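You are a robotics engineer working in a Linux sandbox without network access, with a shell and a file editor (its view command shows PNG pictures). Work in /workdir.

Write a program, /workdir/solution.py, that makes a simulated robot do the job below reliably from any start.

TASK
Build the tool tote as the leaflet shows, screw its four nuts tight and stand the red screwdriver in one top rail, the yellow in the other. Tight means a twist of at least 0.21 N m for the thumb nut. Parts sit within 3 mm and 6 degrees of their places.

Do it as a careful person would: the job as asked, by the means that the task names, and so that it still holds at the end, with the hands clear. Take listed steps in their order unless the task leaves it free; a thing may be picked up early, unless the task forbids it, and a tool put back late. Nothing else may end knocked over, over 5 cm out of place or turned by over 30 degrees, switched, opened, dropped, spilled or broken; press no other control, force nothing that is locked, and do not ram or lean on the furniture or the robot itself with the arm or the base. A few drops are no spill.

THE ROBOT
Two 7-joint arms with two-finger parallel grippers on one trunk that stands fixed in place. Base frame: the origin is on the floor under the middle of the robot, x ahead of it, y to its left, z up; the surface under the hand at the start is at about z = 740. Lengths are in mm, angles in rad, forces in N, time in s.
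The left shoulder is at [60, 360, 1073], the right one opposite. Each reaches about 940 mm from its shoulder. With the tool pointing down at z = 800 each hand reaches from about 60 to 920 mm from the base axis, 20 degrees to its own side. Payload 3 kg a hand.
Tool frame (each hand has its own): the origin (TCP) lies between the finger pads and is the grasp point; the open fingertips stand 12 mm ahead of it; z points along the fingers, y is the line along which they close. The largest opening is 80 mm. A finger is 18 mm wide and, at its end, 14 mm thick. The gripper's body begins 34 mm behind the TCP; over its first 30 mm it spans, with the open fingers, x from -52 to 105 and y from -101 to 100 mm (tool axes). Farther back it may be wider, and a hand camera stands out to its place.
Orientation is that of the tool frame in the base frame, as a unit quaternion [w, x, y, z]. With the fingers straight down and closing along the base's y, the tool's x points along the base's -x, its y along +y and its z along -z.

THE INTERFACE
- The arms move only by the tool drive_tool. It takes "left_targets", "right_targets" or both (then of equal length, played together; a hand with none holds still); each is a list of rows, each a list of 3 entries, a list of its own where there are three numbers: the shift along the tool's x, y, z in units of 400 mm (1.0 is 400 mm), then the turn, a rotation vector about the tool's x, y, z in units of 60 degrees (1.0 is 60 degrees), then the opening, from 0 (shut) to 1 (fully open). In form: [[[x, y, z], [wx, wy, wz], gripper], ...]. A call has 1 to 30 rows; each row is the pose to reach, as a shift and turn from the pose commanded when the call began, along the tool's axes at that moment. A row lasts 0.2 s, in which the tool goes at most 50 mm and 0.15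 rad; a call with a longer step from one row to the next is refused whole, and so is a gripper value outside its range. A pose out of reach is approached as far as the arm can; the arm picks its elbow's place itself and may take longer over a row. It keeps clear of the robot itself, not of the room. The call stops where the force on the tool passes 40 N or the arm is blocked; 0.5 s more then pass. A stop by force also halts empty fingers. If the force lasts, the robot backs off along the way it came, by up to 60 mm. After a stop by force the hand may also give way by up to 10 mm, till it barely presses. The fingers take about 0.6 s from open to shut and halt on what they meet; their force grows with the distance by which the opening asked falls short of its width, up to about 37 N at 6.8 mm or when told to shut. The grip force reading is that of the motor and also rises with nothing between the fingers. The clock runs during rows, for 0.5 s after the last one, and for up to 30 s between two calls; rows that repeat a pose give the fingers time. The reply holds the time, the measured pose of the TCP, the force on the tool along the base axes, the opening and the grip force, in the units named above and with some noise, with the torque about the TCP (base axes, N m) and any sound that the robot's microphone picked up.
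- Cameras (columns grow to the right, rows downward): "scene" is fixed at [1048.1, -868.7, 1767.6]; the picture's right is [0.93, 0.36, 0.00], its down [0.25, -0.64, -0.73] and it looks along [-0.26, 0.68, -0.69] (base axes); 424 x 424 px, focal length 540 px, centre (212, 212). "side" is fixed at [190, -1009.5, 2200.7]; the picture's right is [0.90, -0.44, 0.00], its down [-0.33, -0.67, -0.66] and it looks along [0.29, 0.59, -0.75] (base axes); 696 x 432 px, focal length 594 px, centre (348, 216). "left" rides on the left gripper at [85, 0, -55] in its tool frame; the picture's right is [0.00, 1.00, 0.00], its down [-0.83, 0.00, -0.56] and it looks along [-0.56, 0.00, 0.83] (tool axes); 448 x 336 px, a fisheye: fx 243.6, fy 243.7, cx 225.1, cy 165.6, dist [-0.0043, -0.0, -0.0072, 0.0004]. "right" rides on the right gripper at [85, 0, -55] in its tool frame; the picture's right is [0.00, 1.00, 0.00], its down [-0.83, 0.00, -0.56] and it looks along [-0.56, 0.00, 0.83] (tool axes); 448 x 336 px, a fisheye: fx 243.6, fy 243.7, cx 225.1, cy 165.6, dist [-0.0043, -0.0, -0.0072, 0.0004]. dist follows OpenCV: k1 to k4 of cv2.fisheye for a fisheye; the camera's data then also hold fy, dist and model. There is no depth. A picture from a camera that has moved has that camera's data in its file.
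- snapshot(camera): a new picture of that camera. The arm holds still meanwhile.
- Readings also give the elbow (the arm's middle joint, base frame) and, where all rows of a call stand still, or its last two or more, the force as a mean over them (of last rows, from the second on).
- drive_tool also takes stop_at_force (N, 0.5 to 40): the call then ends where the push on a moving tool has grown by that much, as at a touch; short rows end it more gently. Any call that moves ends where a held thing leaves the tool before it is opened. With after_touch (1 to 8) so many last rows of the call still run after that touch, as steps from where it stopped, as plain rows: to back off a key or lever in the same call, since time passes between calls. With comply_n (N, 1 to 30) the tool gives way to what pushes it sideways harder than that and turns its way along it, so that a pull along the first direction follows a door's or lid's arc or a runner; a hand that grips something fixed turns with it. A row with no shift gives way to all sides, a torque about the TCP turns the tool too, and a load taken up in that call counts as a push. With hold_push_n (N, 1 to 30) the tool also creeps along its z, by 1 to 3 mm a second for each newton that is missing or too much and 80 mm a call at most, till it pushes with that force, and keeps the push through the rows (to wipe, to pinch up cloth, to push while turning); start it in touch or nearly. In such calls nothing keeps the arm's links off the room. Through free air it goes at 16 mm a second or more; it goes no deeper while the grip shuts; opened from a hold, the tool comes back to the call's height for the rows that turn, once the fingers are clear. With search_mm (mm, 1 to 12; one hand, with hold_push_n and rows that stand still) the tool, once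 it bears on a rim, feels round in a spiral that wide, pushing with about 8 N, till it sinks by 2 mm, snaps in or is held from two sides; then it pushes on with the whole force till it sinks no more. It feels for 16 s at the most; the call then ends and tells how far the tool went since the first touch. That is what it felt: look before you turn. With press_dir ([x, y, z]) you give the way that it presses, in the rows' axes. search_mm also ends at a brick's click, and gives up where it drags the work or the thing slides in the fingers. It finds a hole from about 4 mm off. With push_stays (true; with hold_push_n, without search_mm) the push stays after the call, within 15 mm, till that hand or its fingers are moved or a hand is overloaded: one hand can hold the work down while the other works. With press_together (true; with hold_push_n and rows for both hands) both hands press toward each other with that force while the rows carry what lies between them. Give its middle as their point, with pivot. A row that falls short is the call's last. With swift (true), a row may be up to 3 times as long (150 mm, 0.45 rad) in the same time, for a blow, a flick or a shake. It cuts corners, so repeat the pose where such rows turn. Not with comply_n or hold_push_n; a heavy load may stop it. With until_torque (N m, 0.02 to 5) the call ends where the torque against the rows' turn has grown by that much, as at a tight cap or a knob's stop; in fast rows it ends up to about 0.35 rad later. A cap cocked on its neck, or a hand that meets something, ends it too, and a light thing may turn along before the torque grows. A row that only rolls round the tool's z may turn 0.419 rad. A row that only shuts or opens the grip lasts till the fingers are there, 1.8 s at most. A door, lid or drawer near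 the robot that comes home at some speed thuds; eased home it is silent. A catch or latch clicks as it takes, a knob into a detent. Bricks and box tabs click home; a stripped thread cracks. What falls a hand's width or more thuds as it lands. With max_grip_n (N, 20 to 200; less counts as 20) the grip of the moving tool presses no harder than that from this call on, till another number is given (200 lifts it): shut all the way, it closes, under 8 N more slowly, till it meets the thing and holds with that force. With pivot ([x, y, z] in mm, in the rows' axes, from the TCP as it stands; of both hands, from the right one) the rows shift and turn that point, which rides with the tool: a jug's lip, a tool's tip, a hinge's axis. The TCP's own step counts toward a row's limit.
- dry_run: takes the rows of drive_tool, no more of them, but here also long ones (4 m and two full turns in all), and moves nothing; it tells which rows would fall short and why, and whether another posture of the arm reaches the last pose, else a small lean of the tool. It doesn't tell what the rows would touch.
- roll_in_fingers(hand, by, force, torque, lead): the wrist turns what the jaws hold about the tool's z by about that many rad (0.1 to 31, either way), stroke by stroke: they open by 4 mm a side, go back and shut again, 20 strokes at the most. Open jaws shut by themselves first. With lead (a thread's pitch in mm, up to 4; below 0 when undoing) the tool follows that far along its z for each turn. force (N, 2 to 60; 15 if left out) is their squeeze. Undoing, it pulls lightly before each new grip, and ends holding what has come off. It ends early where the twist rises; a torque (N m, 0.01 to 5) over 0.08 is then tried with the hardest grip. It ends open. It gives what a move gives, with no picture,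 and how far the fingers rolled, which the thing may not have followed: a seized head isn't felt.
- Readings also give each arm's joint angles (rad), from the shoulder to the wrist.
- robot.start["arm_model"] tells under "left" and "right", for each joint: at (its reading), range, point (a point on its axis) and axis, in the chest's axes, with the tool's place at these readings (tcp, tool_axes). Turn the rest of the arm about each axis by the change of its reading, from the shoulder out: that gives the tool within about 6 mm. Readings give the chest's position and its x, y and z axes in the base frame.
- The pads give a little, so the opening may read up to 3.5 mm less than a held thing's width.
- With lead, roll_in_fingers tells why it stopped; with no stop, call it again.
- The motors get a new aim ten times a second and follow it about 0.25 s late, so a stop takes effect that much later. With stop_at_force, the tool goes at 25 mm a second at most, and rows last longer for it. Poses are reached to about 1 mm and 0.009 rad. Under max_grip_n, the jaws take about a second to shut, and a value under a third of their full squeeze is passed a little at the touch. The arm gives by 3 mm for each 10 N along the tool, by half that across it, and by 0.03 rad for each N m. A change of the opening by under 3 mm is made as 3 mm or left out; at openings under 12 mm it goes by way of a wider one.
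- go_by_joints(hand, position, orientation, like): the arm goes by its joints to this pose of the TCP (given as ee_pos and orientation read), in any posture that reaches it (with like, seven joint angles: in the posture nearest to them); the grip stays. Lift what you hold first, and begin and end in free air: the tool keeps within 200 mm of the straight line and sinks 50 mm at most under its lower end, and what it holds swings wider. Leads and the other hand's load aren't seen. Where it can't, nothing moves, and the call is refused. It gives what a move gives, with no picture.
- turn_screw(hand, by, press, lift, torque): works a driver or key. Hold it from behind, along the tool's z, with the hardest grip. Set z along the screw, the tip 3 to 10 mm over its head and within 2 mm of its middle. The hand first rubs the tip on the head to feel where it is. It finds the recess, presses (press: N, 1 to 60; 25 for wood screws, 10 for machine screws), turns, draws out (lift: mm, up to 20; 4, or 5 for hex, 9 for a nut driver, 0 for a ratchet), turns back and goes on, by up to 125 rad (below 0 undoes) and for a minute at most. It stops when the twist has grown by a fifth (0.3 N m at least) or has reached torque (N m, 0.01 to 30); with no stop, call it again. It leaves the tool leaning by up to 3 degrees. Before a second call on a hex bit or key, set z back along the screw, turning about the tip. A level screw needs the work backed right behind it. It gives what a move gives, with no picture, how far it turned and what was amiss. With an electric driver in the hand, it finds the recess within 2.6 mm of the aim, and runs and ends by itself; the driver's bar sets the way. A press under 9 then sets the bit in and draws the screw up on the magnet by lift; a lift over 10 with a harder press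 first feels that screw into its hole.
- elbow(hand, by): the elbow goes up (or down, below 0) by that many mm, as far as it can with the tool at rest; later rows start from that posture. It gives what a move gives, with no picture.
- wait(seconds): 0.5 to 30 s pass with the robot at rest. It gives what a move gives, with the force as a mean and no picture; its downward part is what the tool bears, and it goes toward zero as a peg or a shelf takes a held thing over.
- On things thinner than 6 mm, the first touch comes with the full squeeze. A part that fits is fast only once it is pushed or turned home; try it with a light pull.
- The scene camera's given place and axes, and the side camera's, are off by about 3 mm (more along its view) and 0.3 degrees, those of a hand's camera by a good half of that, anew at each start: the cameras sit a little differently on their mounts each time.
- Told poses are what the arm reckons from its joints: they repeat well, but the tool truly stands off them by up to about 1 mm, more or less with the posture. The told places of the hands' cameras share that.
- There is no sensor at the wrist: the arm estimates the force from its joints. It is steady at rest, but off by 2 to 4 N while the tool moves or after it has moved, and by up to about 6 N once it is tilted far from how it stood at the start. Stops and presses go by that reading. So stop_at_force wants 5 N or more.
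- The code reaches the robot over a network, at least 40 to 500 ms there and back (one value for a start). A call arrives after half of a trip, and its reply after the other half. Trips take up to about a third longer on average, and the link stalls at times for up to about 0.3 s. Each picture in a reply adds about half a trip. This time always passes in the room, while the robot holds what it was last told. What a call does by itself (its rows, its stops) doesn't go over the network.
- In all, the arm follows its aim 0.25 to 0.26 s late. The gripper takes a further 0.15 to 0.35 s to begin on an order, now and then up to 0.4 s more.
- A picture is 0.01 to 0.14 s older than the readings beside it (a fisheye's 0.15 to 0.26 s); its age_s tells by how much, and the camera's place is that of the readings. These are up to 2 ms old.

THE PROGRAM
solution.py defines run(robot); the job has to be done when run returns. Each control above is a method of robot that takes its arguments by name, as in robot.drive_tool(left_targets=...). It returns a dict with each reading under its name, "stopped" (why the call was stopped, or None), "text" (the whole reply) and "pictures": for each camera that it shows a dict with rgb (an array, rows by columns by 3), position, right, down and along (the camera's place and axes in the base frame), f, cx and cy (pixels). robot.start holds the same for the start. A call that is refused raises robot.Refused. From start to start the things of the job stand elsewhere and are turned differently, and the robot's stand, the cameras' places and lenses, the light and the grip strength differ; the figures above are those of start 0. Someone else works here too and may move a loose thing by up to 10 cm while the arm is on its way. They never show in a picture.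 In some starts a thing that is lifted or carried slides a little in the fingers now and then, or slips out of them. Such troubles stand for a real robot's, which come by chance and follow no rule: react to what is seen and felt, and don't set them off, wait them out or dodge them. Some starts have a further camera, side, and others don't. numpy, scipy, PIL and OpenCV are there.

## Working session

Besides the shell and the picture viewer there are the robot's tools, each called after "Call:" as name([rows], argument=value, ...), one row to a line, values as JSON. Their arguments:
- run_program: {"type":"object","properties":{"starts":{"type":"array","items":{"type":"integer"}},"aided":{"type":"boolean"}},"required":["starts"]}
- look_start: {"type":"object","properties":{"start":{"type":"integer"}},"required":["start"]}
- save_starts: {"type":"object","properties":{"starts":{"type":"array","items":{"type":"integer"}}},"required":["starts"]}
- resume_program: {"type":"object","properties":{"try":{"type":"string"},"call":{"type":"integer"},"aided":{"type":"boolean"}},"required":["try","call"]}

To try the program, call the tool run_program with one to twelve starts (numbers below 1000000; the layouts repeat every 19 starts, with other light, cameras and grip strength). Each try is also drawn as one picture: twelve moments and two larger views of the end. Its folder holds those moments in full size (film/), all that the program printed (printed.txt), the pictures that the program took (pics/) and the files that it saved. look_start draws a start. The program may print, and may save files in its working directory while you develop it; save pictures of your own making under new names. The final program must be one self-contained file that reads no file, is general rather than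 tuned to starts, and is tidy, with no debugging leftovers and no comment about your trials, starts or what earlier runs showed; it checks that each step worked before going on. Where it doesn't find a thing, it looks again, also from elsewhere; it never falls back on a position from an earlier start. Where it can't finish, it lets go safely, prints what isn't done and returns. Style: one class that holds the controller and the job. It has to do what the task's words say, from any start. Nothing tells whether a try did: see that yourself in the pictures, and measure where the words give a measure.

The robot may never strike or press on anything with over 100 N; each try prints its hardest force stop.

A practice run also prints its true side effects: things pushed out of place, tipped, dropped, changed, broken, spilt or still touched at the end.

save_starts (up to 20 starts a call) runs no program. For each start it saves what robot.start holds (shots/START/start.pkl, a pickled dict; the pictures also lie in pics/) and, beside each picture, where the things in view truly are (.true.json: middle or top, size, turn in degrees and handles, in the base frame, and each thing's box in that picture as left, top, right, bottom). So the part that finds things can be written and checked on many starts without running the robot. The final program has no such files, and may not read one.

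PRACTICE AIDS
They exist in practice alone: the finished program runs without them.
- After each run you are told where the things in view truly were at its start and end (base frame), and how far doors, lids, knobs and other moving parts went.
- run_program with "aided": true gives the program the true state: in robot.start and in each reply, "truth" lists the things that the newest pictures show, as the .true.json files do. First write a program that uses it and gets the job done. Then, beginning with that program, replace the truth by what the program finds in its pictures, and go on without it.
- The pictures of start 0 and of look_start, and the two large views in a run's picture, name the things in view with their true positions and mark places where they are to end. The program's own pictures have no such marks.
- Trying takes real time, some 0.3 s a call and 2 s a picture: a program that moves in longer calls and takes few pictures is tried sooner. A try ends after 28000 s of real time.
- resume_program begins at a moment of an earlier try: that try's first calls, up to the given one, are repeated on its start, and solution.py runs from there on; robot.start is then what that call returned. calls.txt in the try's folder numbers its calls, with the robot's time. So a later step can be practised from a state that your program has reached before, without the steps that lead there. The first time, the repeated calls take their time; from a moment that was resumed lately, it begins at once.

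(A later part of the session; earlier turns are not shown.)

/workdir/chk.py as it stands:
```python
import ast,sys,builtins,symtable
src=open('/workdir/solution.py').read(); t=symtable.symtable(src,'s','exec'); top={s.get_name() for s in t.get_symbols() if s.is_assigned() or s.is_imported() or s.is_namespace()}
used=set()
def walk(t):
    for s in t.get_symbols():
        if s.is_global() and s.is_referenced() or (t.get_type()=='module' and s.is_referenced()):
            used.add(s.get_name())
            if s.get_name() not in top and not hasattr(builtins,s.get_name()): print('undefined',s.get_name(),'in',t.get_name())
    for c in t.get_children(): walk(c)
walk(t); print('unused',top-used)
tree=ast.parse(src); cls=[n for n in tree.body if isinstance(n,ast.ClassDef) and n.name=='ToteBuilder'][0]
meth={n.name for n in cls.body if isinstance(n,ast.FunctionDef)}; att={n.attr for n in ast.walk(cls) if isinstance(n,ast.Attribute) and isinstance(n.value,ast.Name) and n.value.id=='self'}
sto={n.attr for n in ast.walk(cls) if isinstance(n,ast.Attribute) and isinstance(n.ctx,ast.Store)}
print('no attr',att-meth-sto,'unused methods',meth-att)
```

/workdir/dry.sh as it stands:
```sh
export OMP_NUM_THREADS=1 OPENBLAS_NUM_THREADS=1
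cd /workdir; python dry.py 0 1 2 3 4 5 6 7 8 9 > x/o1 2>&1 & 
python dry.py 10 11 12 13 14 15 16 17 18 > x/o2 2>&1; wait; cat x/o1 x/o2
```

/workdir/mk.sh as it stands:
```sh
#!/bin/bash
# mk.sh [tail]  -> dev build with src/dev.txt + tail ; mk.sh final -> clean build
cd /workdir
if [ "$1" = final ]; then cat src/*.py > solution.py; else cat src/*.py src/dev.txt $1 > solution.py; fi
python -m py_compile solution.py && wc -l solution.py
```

```bash
cd /workdir && ./mk.sh x/full.txt && python chk.py; time ./dry.sh
```

```text
2501 solution.py
unused {'side_grasps', 'run', 'grasps'}
no attr set() unused methods {'build', '__init__'}
0 poR poL poR/5 poL/10 slide-raR25 raR>/5$5 slide-ra00 PULL-40 slide-raR79 raR> PULL-40 nuR>/30$11 PULL80 DRAG(650,10,110|4) .. raR raR/5$5 nuR [123] nuR [123] nuR [102] nuR>/10$5 nuR [54] reR <10> yeR <35> [937s cpu 38]
1 poR poR poL raR>/15$7 nuR> DRAG(612,-30,90|0) poL/35$9 nuR>/30$12 .. raR raR nuR [123] nuR [123] nuR [72] nuR>/5$4 nuR [84] reR/30$8 <0> yeR/40$9 <30> [823s cpu 32]
2 poR poL raR>$4 poR> DRAG(630,-30,90|0) poR poR .. raR raR/10$8 nuR [120] nuR [120] nuR>/25$8 nuR [69] nuR>/15$4 nuR [84] reR/5 <15> yeR/10 <15> [812s cpu 24]
3 poR poR slide-raR25 raR> DRAG(630,-30,-90|0) poR poR/25$7 .. raR raR nuR [120] nuR [120] nuR [84] nuR [69] reR/10 <15> yeR/10 <0> [743s cpu 16]
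4 poR poR raR> raR> PULL-40 nuR>/35$13 PULL40 DRAG(630,-30,-90|0) poR poR .. raR raR nuR [120] nuR [120] nuR [84] nuR [69] reR <15> yeR/10 <0> [835s cpu 35]
5 poR poL nuR> nuR> slide-raR25 raR>/5$6 slide-raR25 raR>$4 DRAG(630,10,100|0) poR poR .. raR raR nuR [63] nuR [123] nuR>/10$5 nuR [90] nuR>/10$4 nuR [123] reR/10 <5> yeR/20$5 <25> [913s cpu 46]
6 poL poR poR raR> raR> nuR> nuR> DRAG(612,-10,90|0) poR .. raR raR nuR [81] nuR [123] nuR [123] nuR [72] reR/5 <15> yeR/30$7 <30> [839s cpu 33]
7 poR poR raR> DRAG(612,-90,-90|0) poR poR/15$5 .. raR raR nuR [123] nuR [120] nuR>/10 nuR [87] nuR>/10 nuR [66] reR <15> yeR <15> [766s cpu 18]
8 poR poR poR/5 poR>/30$10 nuR> nuR> DRAG(630,10,100|0) poR/15$7 shL <5> shL <5> loL <5> loL <5> diL <5> diL <5> haL/5 <20> raR raR/5 nuR [123] nuR [90] nuR [123] nuR [63] reR/35$9 <5> yeR/40$9 <40> [771s cpu 20]
9 poL poR raR> nuR> PULL-100 nuR>/35$13 PULL100 DRAG(612,10,90|1) poR poR .. raR raR$6 nuR [123] nuR [123] nuR [81] nuL>/20$7 nuR [72] reR <15> yeR <15> [890s cpu 34]
10 poR poR/10 raR> raR> nuR> DRAG(612,-10,90|0) poR poR shL <0> shL <0> loL <15> loL <15> diL <0> diL <0> haL/6$7 <30> raR raR nuR [123] nuR [81] nuR [123] nuL>/20$7 nuR [72] reR <15> yeR/10 <15> [835s cpu 31]
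11 poR poR raR>/5$7 nuR>/20$8 DRAG(630,-30,90|0) poR poR .. raR raR nuR [120] nuR [120] nuR [84] nuR [69] reR <15> yeR/15 <15> [744s cpu 17]
12 poR poR/5 raR> DRAG(650,10,110|0) poR poR/15$5 .. raR raR nuR [123] nuR [123] nuR [102] nuR>/15$6 nuR [54] reR/20$5 <5> yeR/20$5 <35> [768s cpu 22]
13 poR poR DRAG(612,10,90|0) poR poR/20$6 .. raR raR nuR [123] nuR [123] nuR [81] nuR [72] reR/25$7 <0> yeR/20$5 <15> [700s cpu 18]
14 poL poR poR raR> DRAG(630,-30,90|0) poR PULL-70 nuR>/35$12 PULL70 .. raR raR nuR [84] nuR [120] nuR [120] nuR>/10$5 nuR [69] reR <15> yeR <15> [849s cpu 22]
15 poR poR poR DRAG(612,10,-90|0) poR/15$6 shL <0> shL <0> loL <15> loL <15> diL <0> diL <0> haL/5 <30> raR raR nuR [123] nuR [123] nuR [81] nuR [72] reR/25$6 <30> yeR/30$8 <0> [685s cpu 13]
16 poR poR raR> nuR>/40$14 DRAG(630,-10,90|0) poR poR .. raR raR$4 nuR [84] nuR [123] nuR [123] nuR [72] reR/25$7 <0> yeR/30$7 <30> [783s cpu 21]
17 poR poR raR> nuR> DRAG(650,-50,-100|0) poR poR/10$4 .. raR raR nuR [120] nuR [123] nuR [78] nuR [78] reR/10 <5> yeR/10 <25> [747s cpu 22]
18 poR poR raR> poR> nuR> nuR> poR> DRAG(612,10,90|0) poR poR shL <0> shL <0> loL <15> loL <15> diL <0> diL <0> haL/2 <30> raR raR nuR [123] nuR [123] nuR [81] nuR>/20$7 nuR [72] reR <15> yeR <15> [855s cpu 21]
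real	4m57.673s
user	7m58.675s
sys	0m0.226s
```

```bash
cd /workdir && cat src/10_geometry.py src/20_parts.py
```

```text
"""Build the tool tote of the leaflet with two arms and their hand cameras.

Lengths are in mm and angles in degrees unless named otherwise. A pose is a 4 x 4 matrix.
Parts are found in plan views made from the hand cameras' pictures; their exact poses come from
fitting the edges of small solid models to the pictures.
"""
import itertools
import math
from collections import namedtuple
from types import SimpleNamespace

import cv2
import numpy as np
from numpy.linalg import inv
from scipy.ndimage import maximum_filter1d
from scipy.optimize import least_squares
from scipy.spatial import cKDTree
from scipy.spatial.transform import Rotation

# ---------------------------------------------------------------- poses

TABLE = 740.0
UP = np.array([0.0, 0.0, 1.0])
NOTHING = np.zeros((0, 3))


def pose(x=0.0, y=0.0, z=0.0, yaw=0.0):
    c, s = np.cos(np.radians(yaw)), np.sin(np.radians(yaw))
    return np.array([[c, -s, 0, x], [s, c, 0, y], [0, 0, 1, z], [0, 0, 0, 1.0]])


def twist(x):
    """The pose for a shift and a rotation vector, six numbers in all."""
    T = np.eye(4)
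    T[:3, :3] = cv2.Rodrigues(np.radians(np.asarray(x[3:6], float)))[0]
    T[:3, 3] = x[:3]
    return T


def untwist(T):
    return np.r_[T[:3, 3], Rotation.from_matrix(T[:3, :3]).as_rotvec(degrees=True)]


def carry(T, points):
    return np.asarray(points, float) @ T[:3, :3].T + T[:3, 3]


def raised(T, dz):
    return pose(z=dz) @ T


def yaw_of(T):
    return np.degrees(np.arctan2(T[1, 0], T[0, 0]))


def tilt_of(T):
    return np.degrees(np.arccos(np.clip(T[2, 2], -1, 1)))


def tilt_between(A, B):
    return float(tilt_of(A @ inv(B)))


def wrap(angle, period=360.0):
    return (angle + period / 2) % period - period / 2


def apart(A, B):
    return float(np.hypot(*(A[:2, 3] - B[:2, 3])))


def apart3(A, B):
    return float(np.linalg.norm(A[:3, 3] - B[:3, 3]))


def upright(T):
    return pose(*T[:3, 3], yaw_of(T))


def fallen(T):
    """Whether a part lies on its side, or hangs askew on something."""
    return tilt_of(T) > (5.5 if T[2, 3] < TABLE + 12 else 2.5)


def stance(T):
    """A part's pose without the slight lean that it has in a slot or that a picture gives it."""
    return T if fallen(T) else upright(T)


def unit(v):
    return v / (np.linalg.norm(v, axis=-1, keepdims=True) + 1e-12)


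def heading(T):
    """The yaw of a tool that points down."""
    return yaw_of(T @ inv(tool((0, 0, 0))))


def tool(point, yaw=0.0, lean=0.0, roll=0.0):
    """A tool pose. At yaw 0 the camera is on the robot's side; lean points the fingers away from it."""
    return pose(*point, yaw) @ twist([0, 0, 0, roll, 0, 0]) @ twist([0, 0, 0, 0, 180 - lean, 0])


# ---------------------------------------------------------------- solid models

# edges: short straight pieces (n, 2, 3); boxes: corners (n, 2, 3); rounds: upright cones (x, y, z0, z1, r0, r1)
Shape = namedtuple("Shape", "edges boxes rounds")


def box(x0, x1, y0, y1, z0, z1):
    return [[x0, y0, z0], [x1, y1, z1]]


def line(a, b, step):
    a, b = np.array(a, float), np.array(b, float)
    cuts = np.linspace(a, b, max(1, int(round(np.linalg.norm(b - a) / step))) + 1)
    return [[p, q] for p, q in zip(cuts, cuts[1:])]


def outline(corners, z, step):
    return [e for a, b in zip(corners, corners[1:] + corners[:1]) for e in line([*a, z], [*b, z], step)]


def circle(x, y, z, r, n):
    a = np.linspace(0, 2 * np.pi, n + 1)
    r = r * (1 + 1 / np.cos(np.pi / n)) / 2
    ring = np.c_[x + r * np.cos(a), y + r * np.sin(a), np.full(n + 1, z)]
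    return [[p, q] for p, q in zip(ring, ring[1:])]


def solid(boxes=(), step=None, edges=(), rounds=()):
    """A shape made of boxes and cones; with step, the boxes' true edges are added to the given ones."""
    boxes = np.array(boxes, float).reshape(-1, 2, 3)
    edges = list(edges)
    for axis in range(3 if step else 0):
        u, v = [a for a in range(3) if a != axis]
        stops = np.unique(boxes[:, :, axis])
        probes = np.zeros((4, 3))
        probes[:, [u, v]] = 0.05 * np.array([[1, 1], [1, -1], [-1, 1], [-1, -1]])
        for a, b, (lo, hi) in itertools.product(np.unique(boxes[:, :, u]), np.unique(boxes[:, :, v]),
                                                zip(stops, stops[1:])):
            ends = np.zeros((2, 3))
            ends[:, u], ends[:, v], ends[:, axis] = a, b, (lo, hi)
            near = (ends.mean(0) + probes)[:, None]
            if ((near > boxes[:, 0]) & (near < boxes[:, 1])).all(2).any(1).sum() % 2:
                edges += line(*ends, step)
    return Shape(np.array(edges, float).reshape(-1, 2, 3), boxes, np.array(rounds, float).reshape(-1, 6))


def merged(placed):
    """One shape from (shape, pose) pairs whose poses are turned by quarter turns only."""
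    rounds = [np.r_[carry(T, [*r[:2], 0])[:2], r[2:4] + T[2, 3], r[4:]] for s, T in placed for r in s.rounds]
    return Shape(np.concatenate([carry(T, s.edges) for s, T in placed]),
                 np.concatenate([np.sort(carry(T, s.boxes), 1) for s, T in placed]),
                 np.array(rounds).reshape(-1, 6))


def distance(shape, points):
    """How far each point is from the shape; 0 inside it."""
    p = points[:, None]
    gap = np.maximum(np.maximum(shape.boxes[:, 0] - p, p - shape.boxes[:, 1]), 0)
    best = np.sqrt((gap ** 2).sum(2)).min(1, initial=1e6)
    for x, y, z0, z1, *radii in shape.rounds:
        side = np.maximum(np.hypot(points[:, 0] - x, points[:, 1] - y) - max(radii), 0)
        best = np.minimum(best, np.hypot(side, np.maximum(np.maximum(z0 - points[:, 2], points[:, 2] - z1), 0)))
    return best


def screened(shape, eye, points, grow):
    """Which points the shape, grown by a margin, hides from the eye."""
    ray = points - eye
    ray = np.where(np.abs(ray) < 1e-6, 1e-6, ray)
    a = (shape.boxes[:, 0] - grow - eye) / ray[:, None]
    b = (shape.boxes[:, 1] + grow - eye) / ray[:, None]
    enter, leave = np.minimum(a, b).max(2), np.maximum(a, b).min(2)
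    hit = ((enter < leave) & (enter < 1) & (leave > 0)).any(1)
    flat = (ray[:, :2] ** 2).sum(1)
    for x, y, z0, z1, *radii in shape.rounds:
        off = eye[:2] - (x, y)
        mid = -(ray[:, :2] @ off) / flat
        room = mid ** 2 - (off @ off - (min(radii) + grow) ** 2) / flat
        half = np.sqrt(np.maximum(room, 0))
        a, b = (z0 - grow - eye[2]) / ray[:, 2], (z1 + grow - eye[2]) / ray[:, 2]
        enter, leave = np.maximum(mid - half, np.minimum(a, b)), np.minimum(mid + half, np.maximum(a, b))
        hit |= (room > 0) & (enter < leave) & (enter < 1) & (leave > 0)
    return hit


def skin(shape, step):
    """Points all over the shape's surface."""
    points = []
    for lo, hi in shape.boxes:
        axes = [np.linspace(a, b, int(np.ceil((b - a) / step)) + 1) for a, b in zip(lo, hi)]
        grid = np.stack(np.meshgrid(*axes), -1).reshape(-1, 3)
        points.append(grid[((grid == lo) | (grid == hi)).any(1)])
    for x, y, z0, z1, r0, r1 in shape.rounds:
        for z, r in np.linspace((z0, r0), (z1, r1), int(np.ceil((z1 - z0) / step)) + 1):
            points.append(np.array(circle(x, y, z, r, max(6, int(6.3 * r / step))))[:, 0])
    return np.concatenate(points)


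# ---------------------------------------------------------------- the parts
# Each part's origin is in the middle of its underside, with x along its length.

SUNK, DECK, RIM, RAIL_TOP, ROD_TOP = 14.0, 18.0, 88.0, 98.0, 107.0      # heights in the built tote
RODS = [(115.0, 60.0), (-115.0, 60.0), (-115.0, -60.0), (115.0, -60.0)]
NUT_R, NUT_HUB, NUT_H, NUT_GRIP, NUT_GAPE = 13.8, 5.4, 16.0, 15.5, 36.0
THREAD = 6.0                # how far over the rail a nut takes the thread; it sinks by 1 mm a turn


def floor_shape():
    cuts = [(90.9, 5.3), (33.9, 5.3), (33.9, 56.3), (26.1, 56.3), (26.1, 5.3)]
    half = cuts + [(-x, y) for x, y in cuts[::-1]]
    edges = outline(half + [(-x, -y) for x, y in half], DECK, 8)
    edges += outline([(137, 82), (-137, 82), (-137, -82), (137, -82)], DECK, 10)
    for x, y in RODS:
        edges += outline([(x + a, y + b) for a, b in 15.9 * np.array([(1, 1), (-1, 1), (-1, -1), (1, -1)])], DECK, 8)
    rods = [(x, y, DECK, ROD_TOP, 2.8, 2.8) for x, y in RODS]
    return solid([box(-137, 137, -82, 82, 0, DECK)], None, edges, rods)


def post_shape():
    corners = [box(*sorted((4 * a, 15 * a)), *sorted((4 * b, 15 * b)), 0, 74) for a in (1, -1) for b in (1, -1)]
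    return solid(corners + [box(-7, 7, -7, 7, 0, 74)], 6, circle(0, 0, 74, 3.75, 8) + circle(0, 0, 0, 3.75, 8))


def board_shape(thickness, panels):
    """A board whose few edges across its thickness count threefold, as they alone place it when seen edge-on."""
    shape = solid([box(x0, x1, -thickness / 2, thickness / 2, z0, z1) for x0, x1, z0, z1 in panels], 7)
    across = shape.edges[:, 0, 1] != shape.edges[:, 1, 1]
    return shape._replace(edges=np.repeat(shape.edges, np.where(across, 3, 1), 0))


def rail_shape():
    holes = [e for x, y, r in ((60, 11, 4), (-60, 11, 4), (0, -5, 3.75)) for e in circle(x, y, 10, r, 10)]
    return solid([box(-75, 75, -26, 26, 0, 10)], 8, holes)


def rack_shape():
    ribs = [box(-135, 135, *sorted((y + side * gap, y + side * (gap + 7))), 0, 22.5)
            for y, gap in ((-126, 4.5), (-63, 4.5), (0, 4.5), (63, 4.5), (126, 5.5)) for side in (1, -1)]
    return solid([box(-135, 135, -146, 146, 0, 6)] + ribs, 15)


def nut_shape():
    rims = circle(0, 0, NUT_H, NUT_R, 20) + circle(0, 0, NUT_HUB, NUT_R, 20) + circle(0, 0, 0, 7, 12)
    rims += circle(0, 0, NUT_H, 3.05, 10) + circle(0, 0, 0, 3.05, 10)
    return solid(edges=rims, rounds=[(0, 0, 0, NUT_HUB, 7, 7), (0, 0, NUT_HUB, NUT_H, NUT_R, NUT_R)])


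def driver_shape():
    profile = [(57, 10), (59.5, 12), (63, 12), (72, 9), (86, 13), (123, 13), (134, 8.5)]
    handle = [(0, 0, z0, z1, r0, r1) for (z0, r0), (z1, r1) in zip(profile, profile[1:])]
    rims = circle(0, 0, 134, 8.5, 14) + circle(0, 0, 59.5, 12, 14)
    return solid(edges=rims, rounds=[(0, 0, 0, 57, 3, 3)] + handle)


SHAPES = {
    "floor": floor_shape(),
    "post": post_shape(),
    "long": board_shape(6, [(-107, 107, 0, 70)]),
    "short": board_shape(6, [(-52, 52, 0, 70)]),
    "divider": board_shape(6, [(-55.5, -5.5, 0, 73.5), (5.5, 55.5, 0, 73.5), (-55.5, 55.5, 0, 36.5)]),
    "handle": board_shape(9, [(-90, -34, 0, 73.5), (34, 90, 0, 73.5), (-26, 26, 0, 73.5), (-72, 72, 37, 100),
                              (-60, -43, 90, 148), (43, 60, 90, 148), (-60, 60, 129, 148)]),
    "rail": rail_shape(),
    "nut": nut_shape(),
    "red": driver_shape(),
    "yellow": driver_shape(),
    "rack": rack_shape(),
    "block": solid([box(-65, 65, -20, 20, 0, 44)], 10),
}
SKINS = {kind: skin(shape, 15 if kind == "rack" else 7) for kind, shape in SHAPES.items()}

# foot: how high it stands over the table as laid out; level: the height at which it shows in a plan view;
# turn: the angle after which it looks the same (0 if round); width: between the fingers;
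# sure: the least rating at which it counts as found in a plan view; seen: the least share of its edges
# that a close picture has to show; entry: how far over its seat it first meets the tote;
# seats: its places in the floor's frame.
Kind = namedtuple("Kind", "name colour foot level turn width sure seen entry seats")
HOLES = [pose(x, 0, RAIL_TOP - 57) for x in (99, -99)]
KINDS = {
    "floor": Kind("floor", "wood", 0, DECK, 180, 0, 0.1, 0.33, 0, [pose()]),
    "post": Kind("corner post", None, 0, 74, 90, 30, 0.09, 0.5, 93, [pose(x, y, SUNK) for x, y in RODS]),
    "short": Kind("short board", "green", 6, 70, 180, 6, 0.1, 0.42, 70, [pose(x, 0, DECK, 90) for x in (115, -115)]),
    "long": Kind("long board", "green", 6, 70, 180, 6, 0.1, 0.42, 70, [pose(0, y, DECK) for y in (60, -60)]),
    "divider": Kind("divider", "wood", 6, 73.5, 180, 6, 0.1, 0.42, 74, [pose(x, 0, SUNK, 90) for x in (30, -30)]),
    "handle": Kind("handle board", "wood", 6, 148, 180, 9, 0.1, 0.42, 74, [pose(0, 0, SUNK)]),
    "rail": Kind("top rail", "wood", 0, 10, 360, 52, 0.45, 0.55, 19, [pose(104, 0, RIM, -90), pose(-104, 0, RIM, 90)]),
    "nut": Kind("thumb nut", "black", 0, NUT_H, 0, 2 * NUT_R, 0.35, 0.48, 9, [pose(*r, RAIL_TOP) for r in RODS]),
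    "red": Kind("red screwdriver", "red", 5, 105, 0, 26, 0.04, 0.3, 57, HOLES[:1]),
    "yellow": Kind("yellow screwdriver", "yellow", 5, 105, 0, 26, 0.04, 0.3, 57, HOLES[1:]),
}
BOARDS, DRIVERS, SMALL = ("short", "long", "divider", "handle"), ("red", "yellow"), ("post", "rail", "nut")
FINISHED = np.concatenate([carry(seat, SKINS[k]) for k in KINDS for seat in KINDS[k].seats if k not in DRIVERS])
IN_RACK = [(kind, pose(x, y, 6)) for kind, x, y in [("short", 70, -126), ("short", -70, -126), ("divider", 72, -63),
                                                    ("divider", -72, -63), ("long", 0, 0), ("long", 0, 63),
                                                    ("handle", 0, 126)]]
FLOOR_RIM = np.array(outline([(137, 82), (-137, 82), (-137, -82), (137, -82)], 0, 15))[:, 0]


def footprint(kind):
    """Points along the outline of a part, as seen from above."""
    corners = cv2.convexHull(SKINS[kind][:, :2].astype(np.float32))[:, 0].tolist()
    return np.array(outline(corners, 0, 12))[:, 0]


def ends(kind):
    """The two ends of a part's underside."""
    return SHAPES[kind].boxes[:, :, 0].max(initial=0) * np.array([[1, 0, 0], [-1, 0, 0]])


def strain(route, seat):
    """The lever at which the table's friction twists a post by which the floor is dragged through these poses."""
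    rims = np.array([carry(T, FLOOR_RIM) for T in route])
    arms = rims - np.array([(T @ seat)[:3, 3] for T in route])[:, None]
    return np.abs(np.cross(arms[1:], unit(np.diff(rims, axis=0)))[..., 2].mean(1)).mean()


def intrusion(route, points):
    """How far the points come into a margin round the floor while it is dragged through these poses."""
    return max(0.0, *(((137 + 22, 82 + 22) - np.abs(carry(inv(T), points)[:, :2])).min(1).max() for T in route))


def middle_of(kind, T):
    """A level frame in the middle of a part."""
    return pose(*carry(T, (0, 0, SKINS[kind][:, 2].max() / 2)))


def flipped(kind, T):
    """The part turned upside down where it is."""
    return T @ twist([0, 0, SKINS[kind][:, 2].max(), 0, 180, 0])


def alike(kind, T):
    """The poses that put a part in the same place, the most upright first."""
    both = kind in ("post", "short", "long", "rail")
    return sorted([T, flipped(kind, T)] if both else [T], key=tilt_of)


def mismatch(kind, A, B):
    """How far the surface of a part at A lies from where it would be at B."""
    return distance(SHAPES[kind], carry(inv(B) @ A, SKINS[kind][::5])).max()


def buried(kind, T, others):
    """The share of a part at T that is well inside the other (shape, pose) pairs."""
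    points = carry(T, SKINS[kind])
    core = points + 3.5 * unit(points.mean(0) - points) + 2.5 * UP
    return sum((distance(shape, carry(inv(P), core)) == 0).mean() for shape, P in others)


def levelled(kind, T):
    """A part that lies askew, set level about its middle, with its lowest point where it is."""
    axis = max([*T[:3, :3].T, *-T[:3, :3].T], key=lambda a: a[2])
    turn = twist([0, 0, 0, *unit(np.cross(axis, UP)) * np.degrees(np.arccos(min(axis[2], 1)))])
    level = middle_of(kind, T) @ turn @ inv(middle_of(kind, T)) @ T
    return raised(level, carry(T, SKINS[kind])[:, 2].min() - carry(level, SKINS[kind])[:, 2].min())


def grounded(kind, T):
    """A part put level on the table where it is."""
    level = levelled(kind, T)
    return raised(level, TABLE - carry(level, SKINS[kind])[:, 2].min())


def stood_up(kind, T):
    """A leaning board turned about its upper edge till it hangs straight down, as it does when it is pinched there."""
    points, normal = carry(T, SKINS[kind]), T[:3, 1] * np.sign(T[2, 1])
    pivot = pose(*points[points[:, 2] > points[:, 2].max() - 6].mean(0))
    return pivot @ twist([0, 0, 0, *unit(np.cross(UP, normal)) * np.degrees(np.arcsin(normal[2]))]) @ inv(pivot) @ T


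def guises(part):
    """The poses that a fallen part can be taken for, in its own frame: either way up; as it lies, or set straight."""
    leaning = part.kind in BOARDS and 0.1 < abs(part.pose[2, 1]) < 0.85
    straight = stood_up(part.kind, part.pose) if leaning else levelled(part.kind, part.pose)
    poses = [part.pose] + [straight] * (tilt_between(part.pose, straight) > 3)
    return [inv(part.pose) @ T for P in poses for T in alike(part.kind, P)]


def attitudes(kind):
    """The ways in which a part can come to lie or lean, yaw apart: centred, with its lowest point at height 0."""
    most = 181 if len(alike(kind, pose())) == 1 else 91
    if kind in BOARDS + ("rail",):
        angles = [*itertools.product(range(0, most, 10), (0, 10, -10, 20, -20), [0])]
        angles += itertools.product(range(-60, 61, 10), [0], (40, 70, 90, 112)) if kind in BOARDS else \
            itertools.product([0], range(30, 91, 10), [0])
    else:
        angles = [(0, slope, 0) for slope in range(0, most, 30 if kind == "nut" else 10)]
    for roll, slope, spin in angles:
        T = twist([0, 0, 0, 0, slope, 0]) @ twist([0, 0, 0, roll, 0, 0]) @ twist([0, 0, 0, 0, spin, 0])
        points = carry(T, SKINS[kind])
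        yield pose(*-(points.min(0) + points.max(0))[:2] / 2, -points[:, 2].min()) @ T


def turns(kind):
    """The turns about its upright that leave a part as it is."""
    return [pose(yaw=a) for a in range(0, 360, KINDS[kind].turn or 15)]


# ---------------------------------------------------------------- the hand, in the tool frame

LENS = np.array([85.0, 0.0, -55.0])
CAMERA = pose(*LENS) @ twist([0, 0, 0, 0, -34.16, 0]) @ pose(yaw=90)
PALM = [box(-24, 24, -102, 102, -66, -34), box(-31, 31, -102, 102, -112, -66), box(-52, -24, -17, 17, -81, -45)]
RIG = solid(PALM + [box(70, 112, -17, 17, -84, -44), box(24, 90, -10, 10, -105, -65), box(-95, 0, -36, 36, -158, -100)],
            rounds=[(0, 0, -260, -100, 48, 48)])
RIG_CORNERS = skin(RIG, 60)
BETWEEN_PADS = np.array([1, 0, 1, 0, 1, 0])                 # the shifts and the turn that the pads leave to a held part


def fingers(opening):
    return [box(-x, x, *sorted((side * (opening / 2 + inner), side * (opening / 2 + outer))), z0, z1)
            for x, inner, outer, z0, z1 in ((9, 0, 14, -6, 12), (10, 6, 21, -20, -6), (11, 8, 26, -34, -20))
            for side in (1, -1)]


def tip_depth(lean):
    """How far the fingertips reach below the TCP."""
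    return 12 * np.cos(np.radians(lean)) + 9 * abs(np.sin(np.radians(lean)))


def fingertips(T, opening):
    """The height of the lowest corner of the fingers."""
    return T[2, 3] + 12 * T[2, 2] - 9 * abs(T[2, 0]) - (opening / 2 + 14) * abs(T[2, 1])


def hand_shape(opening):
    return solid(list(RIG.boxes) + fingers(opening), rounds=RIG.rounds)


def grasps(kind):
    """Ways to hold a part, as (cost, the tool's pose in the part's frame), the cheapest first."""
    holds = {"post": [(0, 66)], "long": [(-45, 62), (-60, 62)], "short": [(0, 62), (-20, 62), (-30, 62)],
             "divider": [(-22, 65.5), (22, 65.5), (-33, 65.5)], "handle": [(-20, 140), (-45, 140), (45, 140)],
             "rail": [(-45, 15), (-60, 15), (60, 15)], "nut": [(0, NUT_GRIP)]}.get(kind, [(0, 113)])
    tilts = (0, 2, -2, 4, -4, 6, -6, 8, -8) if kind == "handle" else (0,)
    found = []
    for (rank, (x, z)), lean, tilt in itertools.product(enumerate(holds), range(-55, 56, 5), tilts):
        grasp = tool((x, 0, max(z, tip_depth(lean) + 3)), 0, lean)
        if distance(RIG, carry(inv(grasp), SKINS[kind])).min() > 3:
            cost = rank + abs(lean) / (5 if lean > 0 else 4) + abs(tilt)
            found += [(cost, twist([0, 0, 0, tilt, 0, 0]) @ pose(yaw=yaw) @ grasp)
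                      for yaw in range(0, 360, min(KINDS[kind].turn, 180) or 15)]
    return sorted(found, key=lambda g: g[0])


def flat_span(kind):
    """What the fingers span of a board that lies flat: its height, or the bar over the handle board's window."""
    return 19.0 if kind == "handle" else KINDS[kind].level


def side_grasps(kind):
    """Ways to hold a part that has fallen over, leaving room for the other hand to take it the right way."""
    if kind in BOARDS + ("rail",):
        places = {"long": (20, 45, 70, 90), "handle": (30, 0), "rail": (60, 30)}.get(kind, (38,))
        depth = -8.0 if kind == "rail" else KINDS[kind].width / 2 - 1.2
        middle = KINDS[kind].level - flat_span(kind) / 2
        flat = [(abs(lean) / 10, twist([0, 0, middle, roll, 0, 0]) @ tool((-x, 0, tip_depth(lean) - depth), 0, lean))
                for lean in (0, 15, -15, 30, -30) for x in places for roll in (90, -90)]
        by_end = [(1 + abs(lean - 90) / 20, tool(ends(kind)[1] + (8, 0, z), 0, lean))
                  for lean in range(45, 181, 15) for z in (12, 35, 58) if kind in BOARDS and (lean < 130 or z < 20)]
        return [(cost, pose(yaw=yaw) @ grasp @ pose(yaw=half))
                for cost, grasp in flat + by_end for yaw in (0, 180) for half in (0, 180)]
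    heights = {"post": (22, 34, 10), "nut": ((NUT_HUB + NUT_H) / 2,)}.get(kind, (88, 63))
    leans = (150, 135, 165, 120, 180) if kind == "nut" else (90, 75, 105, 60, 120, 45, 135)
    return [(rank / 2 + back / 5, pose(yaw=yaw) @ tool((0, 0, z), 0, side * lean) @ pose(z=-back))
            for rank, lean in enumerate(leans) for back in ((3, 9.5, 12.5) if kind == "nut" else (2.5, 8)) for z in heights
            for side in (1, -1) for yaw in range(0, 360, KINDS[kind].turn or 15)]


def span(kind, grasp):
    """How thick the part is between the fingers."""
    across = abs(grasp[2, 1]) > (0.87 if kind in BOARDS else 0.7)
    return flat_span(kind) if kind in BOARDS + ("rail",) and across else KINDS[kind].width


def squared(kind, grasp):
    """A grasp as it is once the pads have tilted the handle board to lie flat between them."""
    slight = kind == "handle" and abs(grasp[2, 1]) < 0.2
    return twist([0, 0, 0, -np.degrees(np.arcsin(slight * grasp[2, 1])) * np.sign(grasp[1, 1]), 0, 0]) @ grasp


GRASPS = {kind: grasps(kind) for kind in KINDS if kind != "floor"}
SIDE_GRASPS = {kind: side_grasps(kind) for kind in GRASPS}
UPRIGHT_ON_NUT = [(cost, grasp) for cost, grasp in GRASPS["nut"] if cost == 0]
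AT_BOARD_END = [(lean / 10, pose(yaw=yaw) @ tool((-101, 0, 65), 0, lean)) for lean in (10, 20, 0) for yaw in (0, 180)]
FINGERTIP_DOWN = [(abs(lean) / 5, tool((0, 0, 1 + tip_depth(lean)), yaw, lean))
                  for lean in range(-50, 51, 5) for yaw in range(0, 360, 20)]


def on_top(part):
    """Ways to stand the shut fingertips on a part: in its middle, or toward one of its ends."""
    T, size = stance(part.pose), np.ptp(SKINS[part.kind], axis=0)
    points, ways = carry(T, SKINS[part.kind]), []
    offsets = [0.3 * side * size[axis] * T[:2, axis] for axis in np.flatnonzero(size > (60 if fallen(T) else 100)) for side in (1, -1)]
    for offset in [np.zeros(2)] + offsets:
        spot = middle_of(part.kind, T)[:2, 3] + offset
        top = inv(T) @ pose(*spot, points[np.linalg.norm(points[:, :2] - spot, axis=1) < 21, 2].max(), yaw_of(T))
        ways += [(cost + offset.any(), top @ grasp) for cost, grasp in FINGERTIP_DOWN]
    if fallen(T):
        ways = [way for way in ways if distance(RIG, carry(inv(way[1]), SKINS[part.kind][::5])).min() > 5]
    return sorted(ways, key=lambda way: way[0])


def turned(turn, ways):
    return [(cost, turn @ grasp) for cost, grasp in ways]


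def touches(part):
    """All the ways in which a hand can move a part that stands as it should."""
    return sorted(GRASPS[part.kind] + (on_top(part) if part.kind == "rail" else []), key=lambda way: way[0])


def takings(kind, given, gap=4.5):
    """The ways, as (how the part is turned over, grasp), to take a part that the other hand holds with this grasp."""
    body = hand_shape(min(80.0, span(kind, given) + 10))
    taking = skin(hand_shape(gape(kind, GRASPS[kind][0][1])), 8)
    limit = {"short": 4, "divider": 4, "long": 7, "handle": 6}.get(kind, np.inf)     # a board goes straight to its seat
    for (cost, grasp), turn in itertools.product(GRASPS[kind], alike(kind, pose())):
        T = inv(given) @ turn @ grasp
        if cost < limit and -0.72 < T[2, 2] < 0.3 and \
                all(distance(body, carry(T @ pose(z=z), taking)).min() > gap for z in (0, -20)):
            yield turn, grasp


def lift(kind):
    """How far a part is raised before it is carried off."""
    return 50.0 if kind in DRIVERS else 22.0


def gape(kind, grasp):
    """How far the fingers open to take a part, or to stand on it."""
    between_tips = [(x, y, 12) for x in (-9, 9) for y in range(-14, 15, 4)] + [(0, 0, 6)]
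    if distance(SHAPES[kind], carry(squared(kind, grasp), between_tips)).min() > 0.5:
        return 0.0
    thick = span(kind, grasp)
    if thick < 10:
        x, y, z = np.abs(carry(inv(grasp), SKINS[kind]) + (0, 0, 40)).T
        return float(np.clip(2 * y[(x < 13) & (z < 55)].max(initial=0) + 12, 61 if kind == "handle" else 28, 80))
    return min(80.0, thick + (16.0 if kind == "nut" else 22.0))
```

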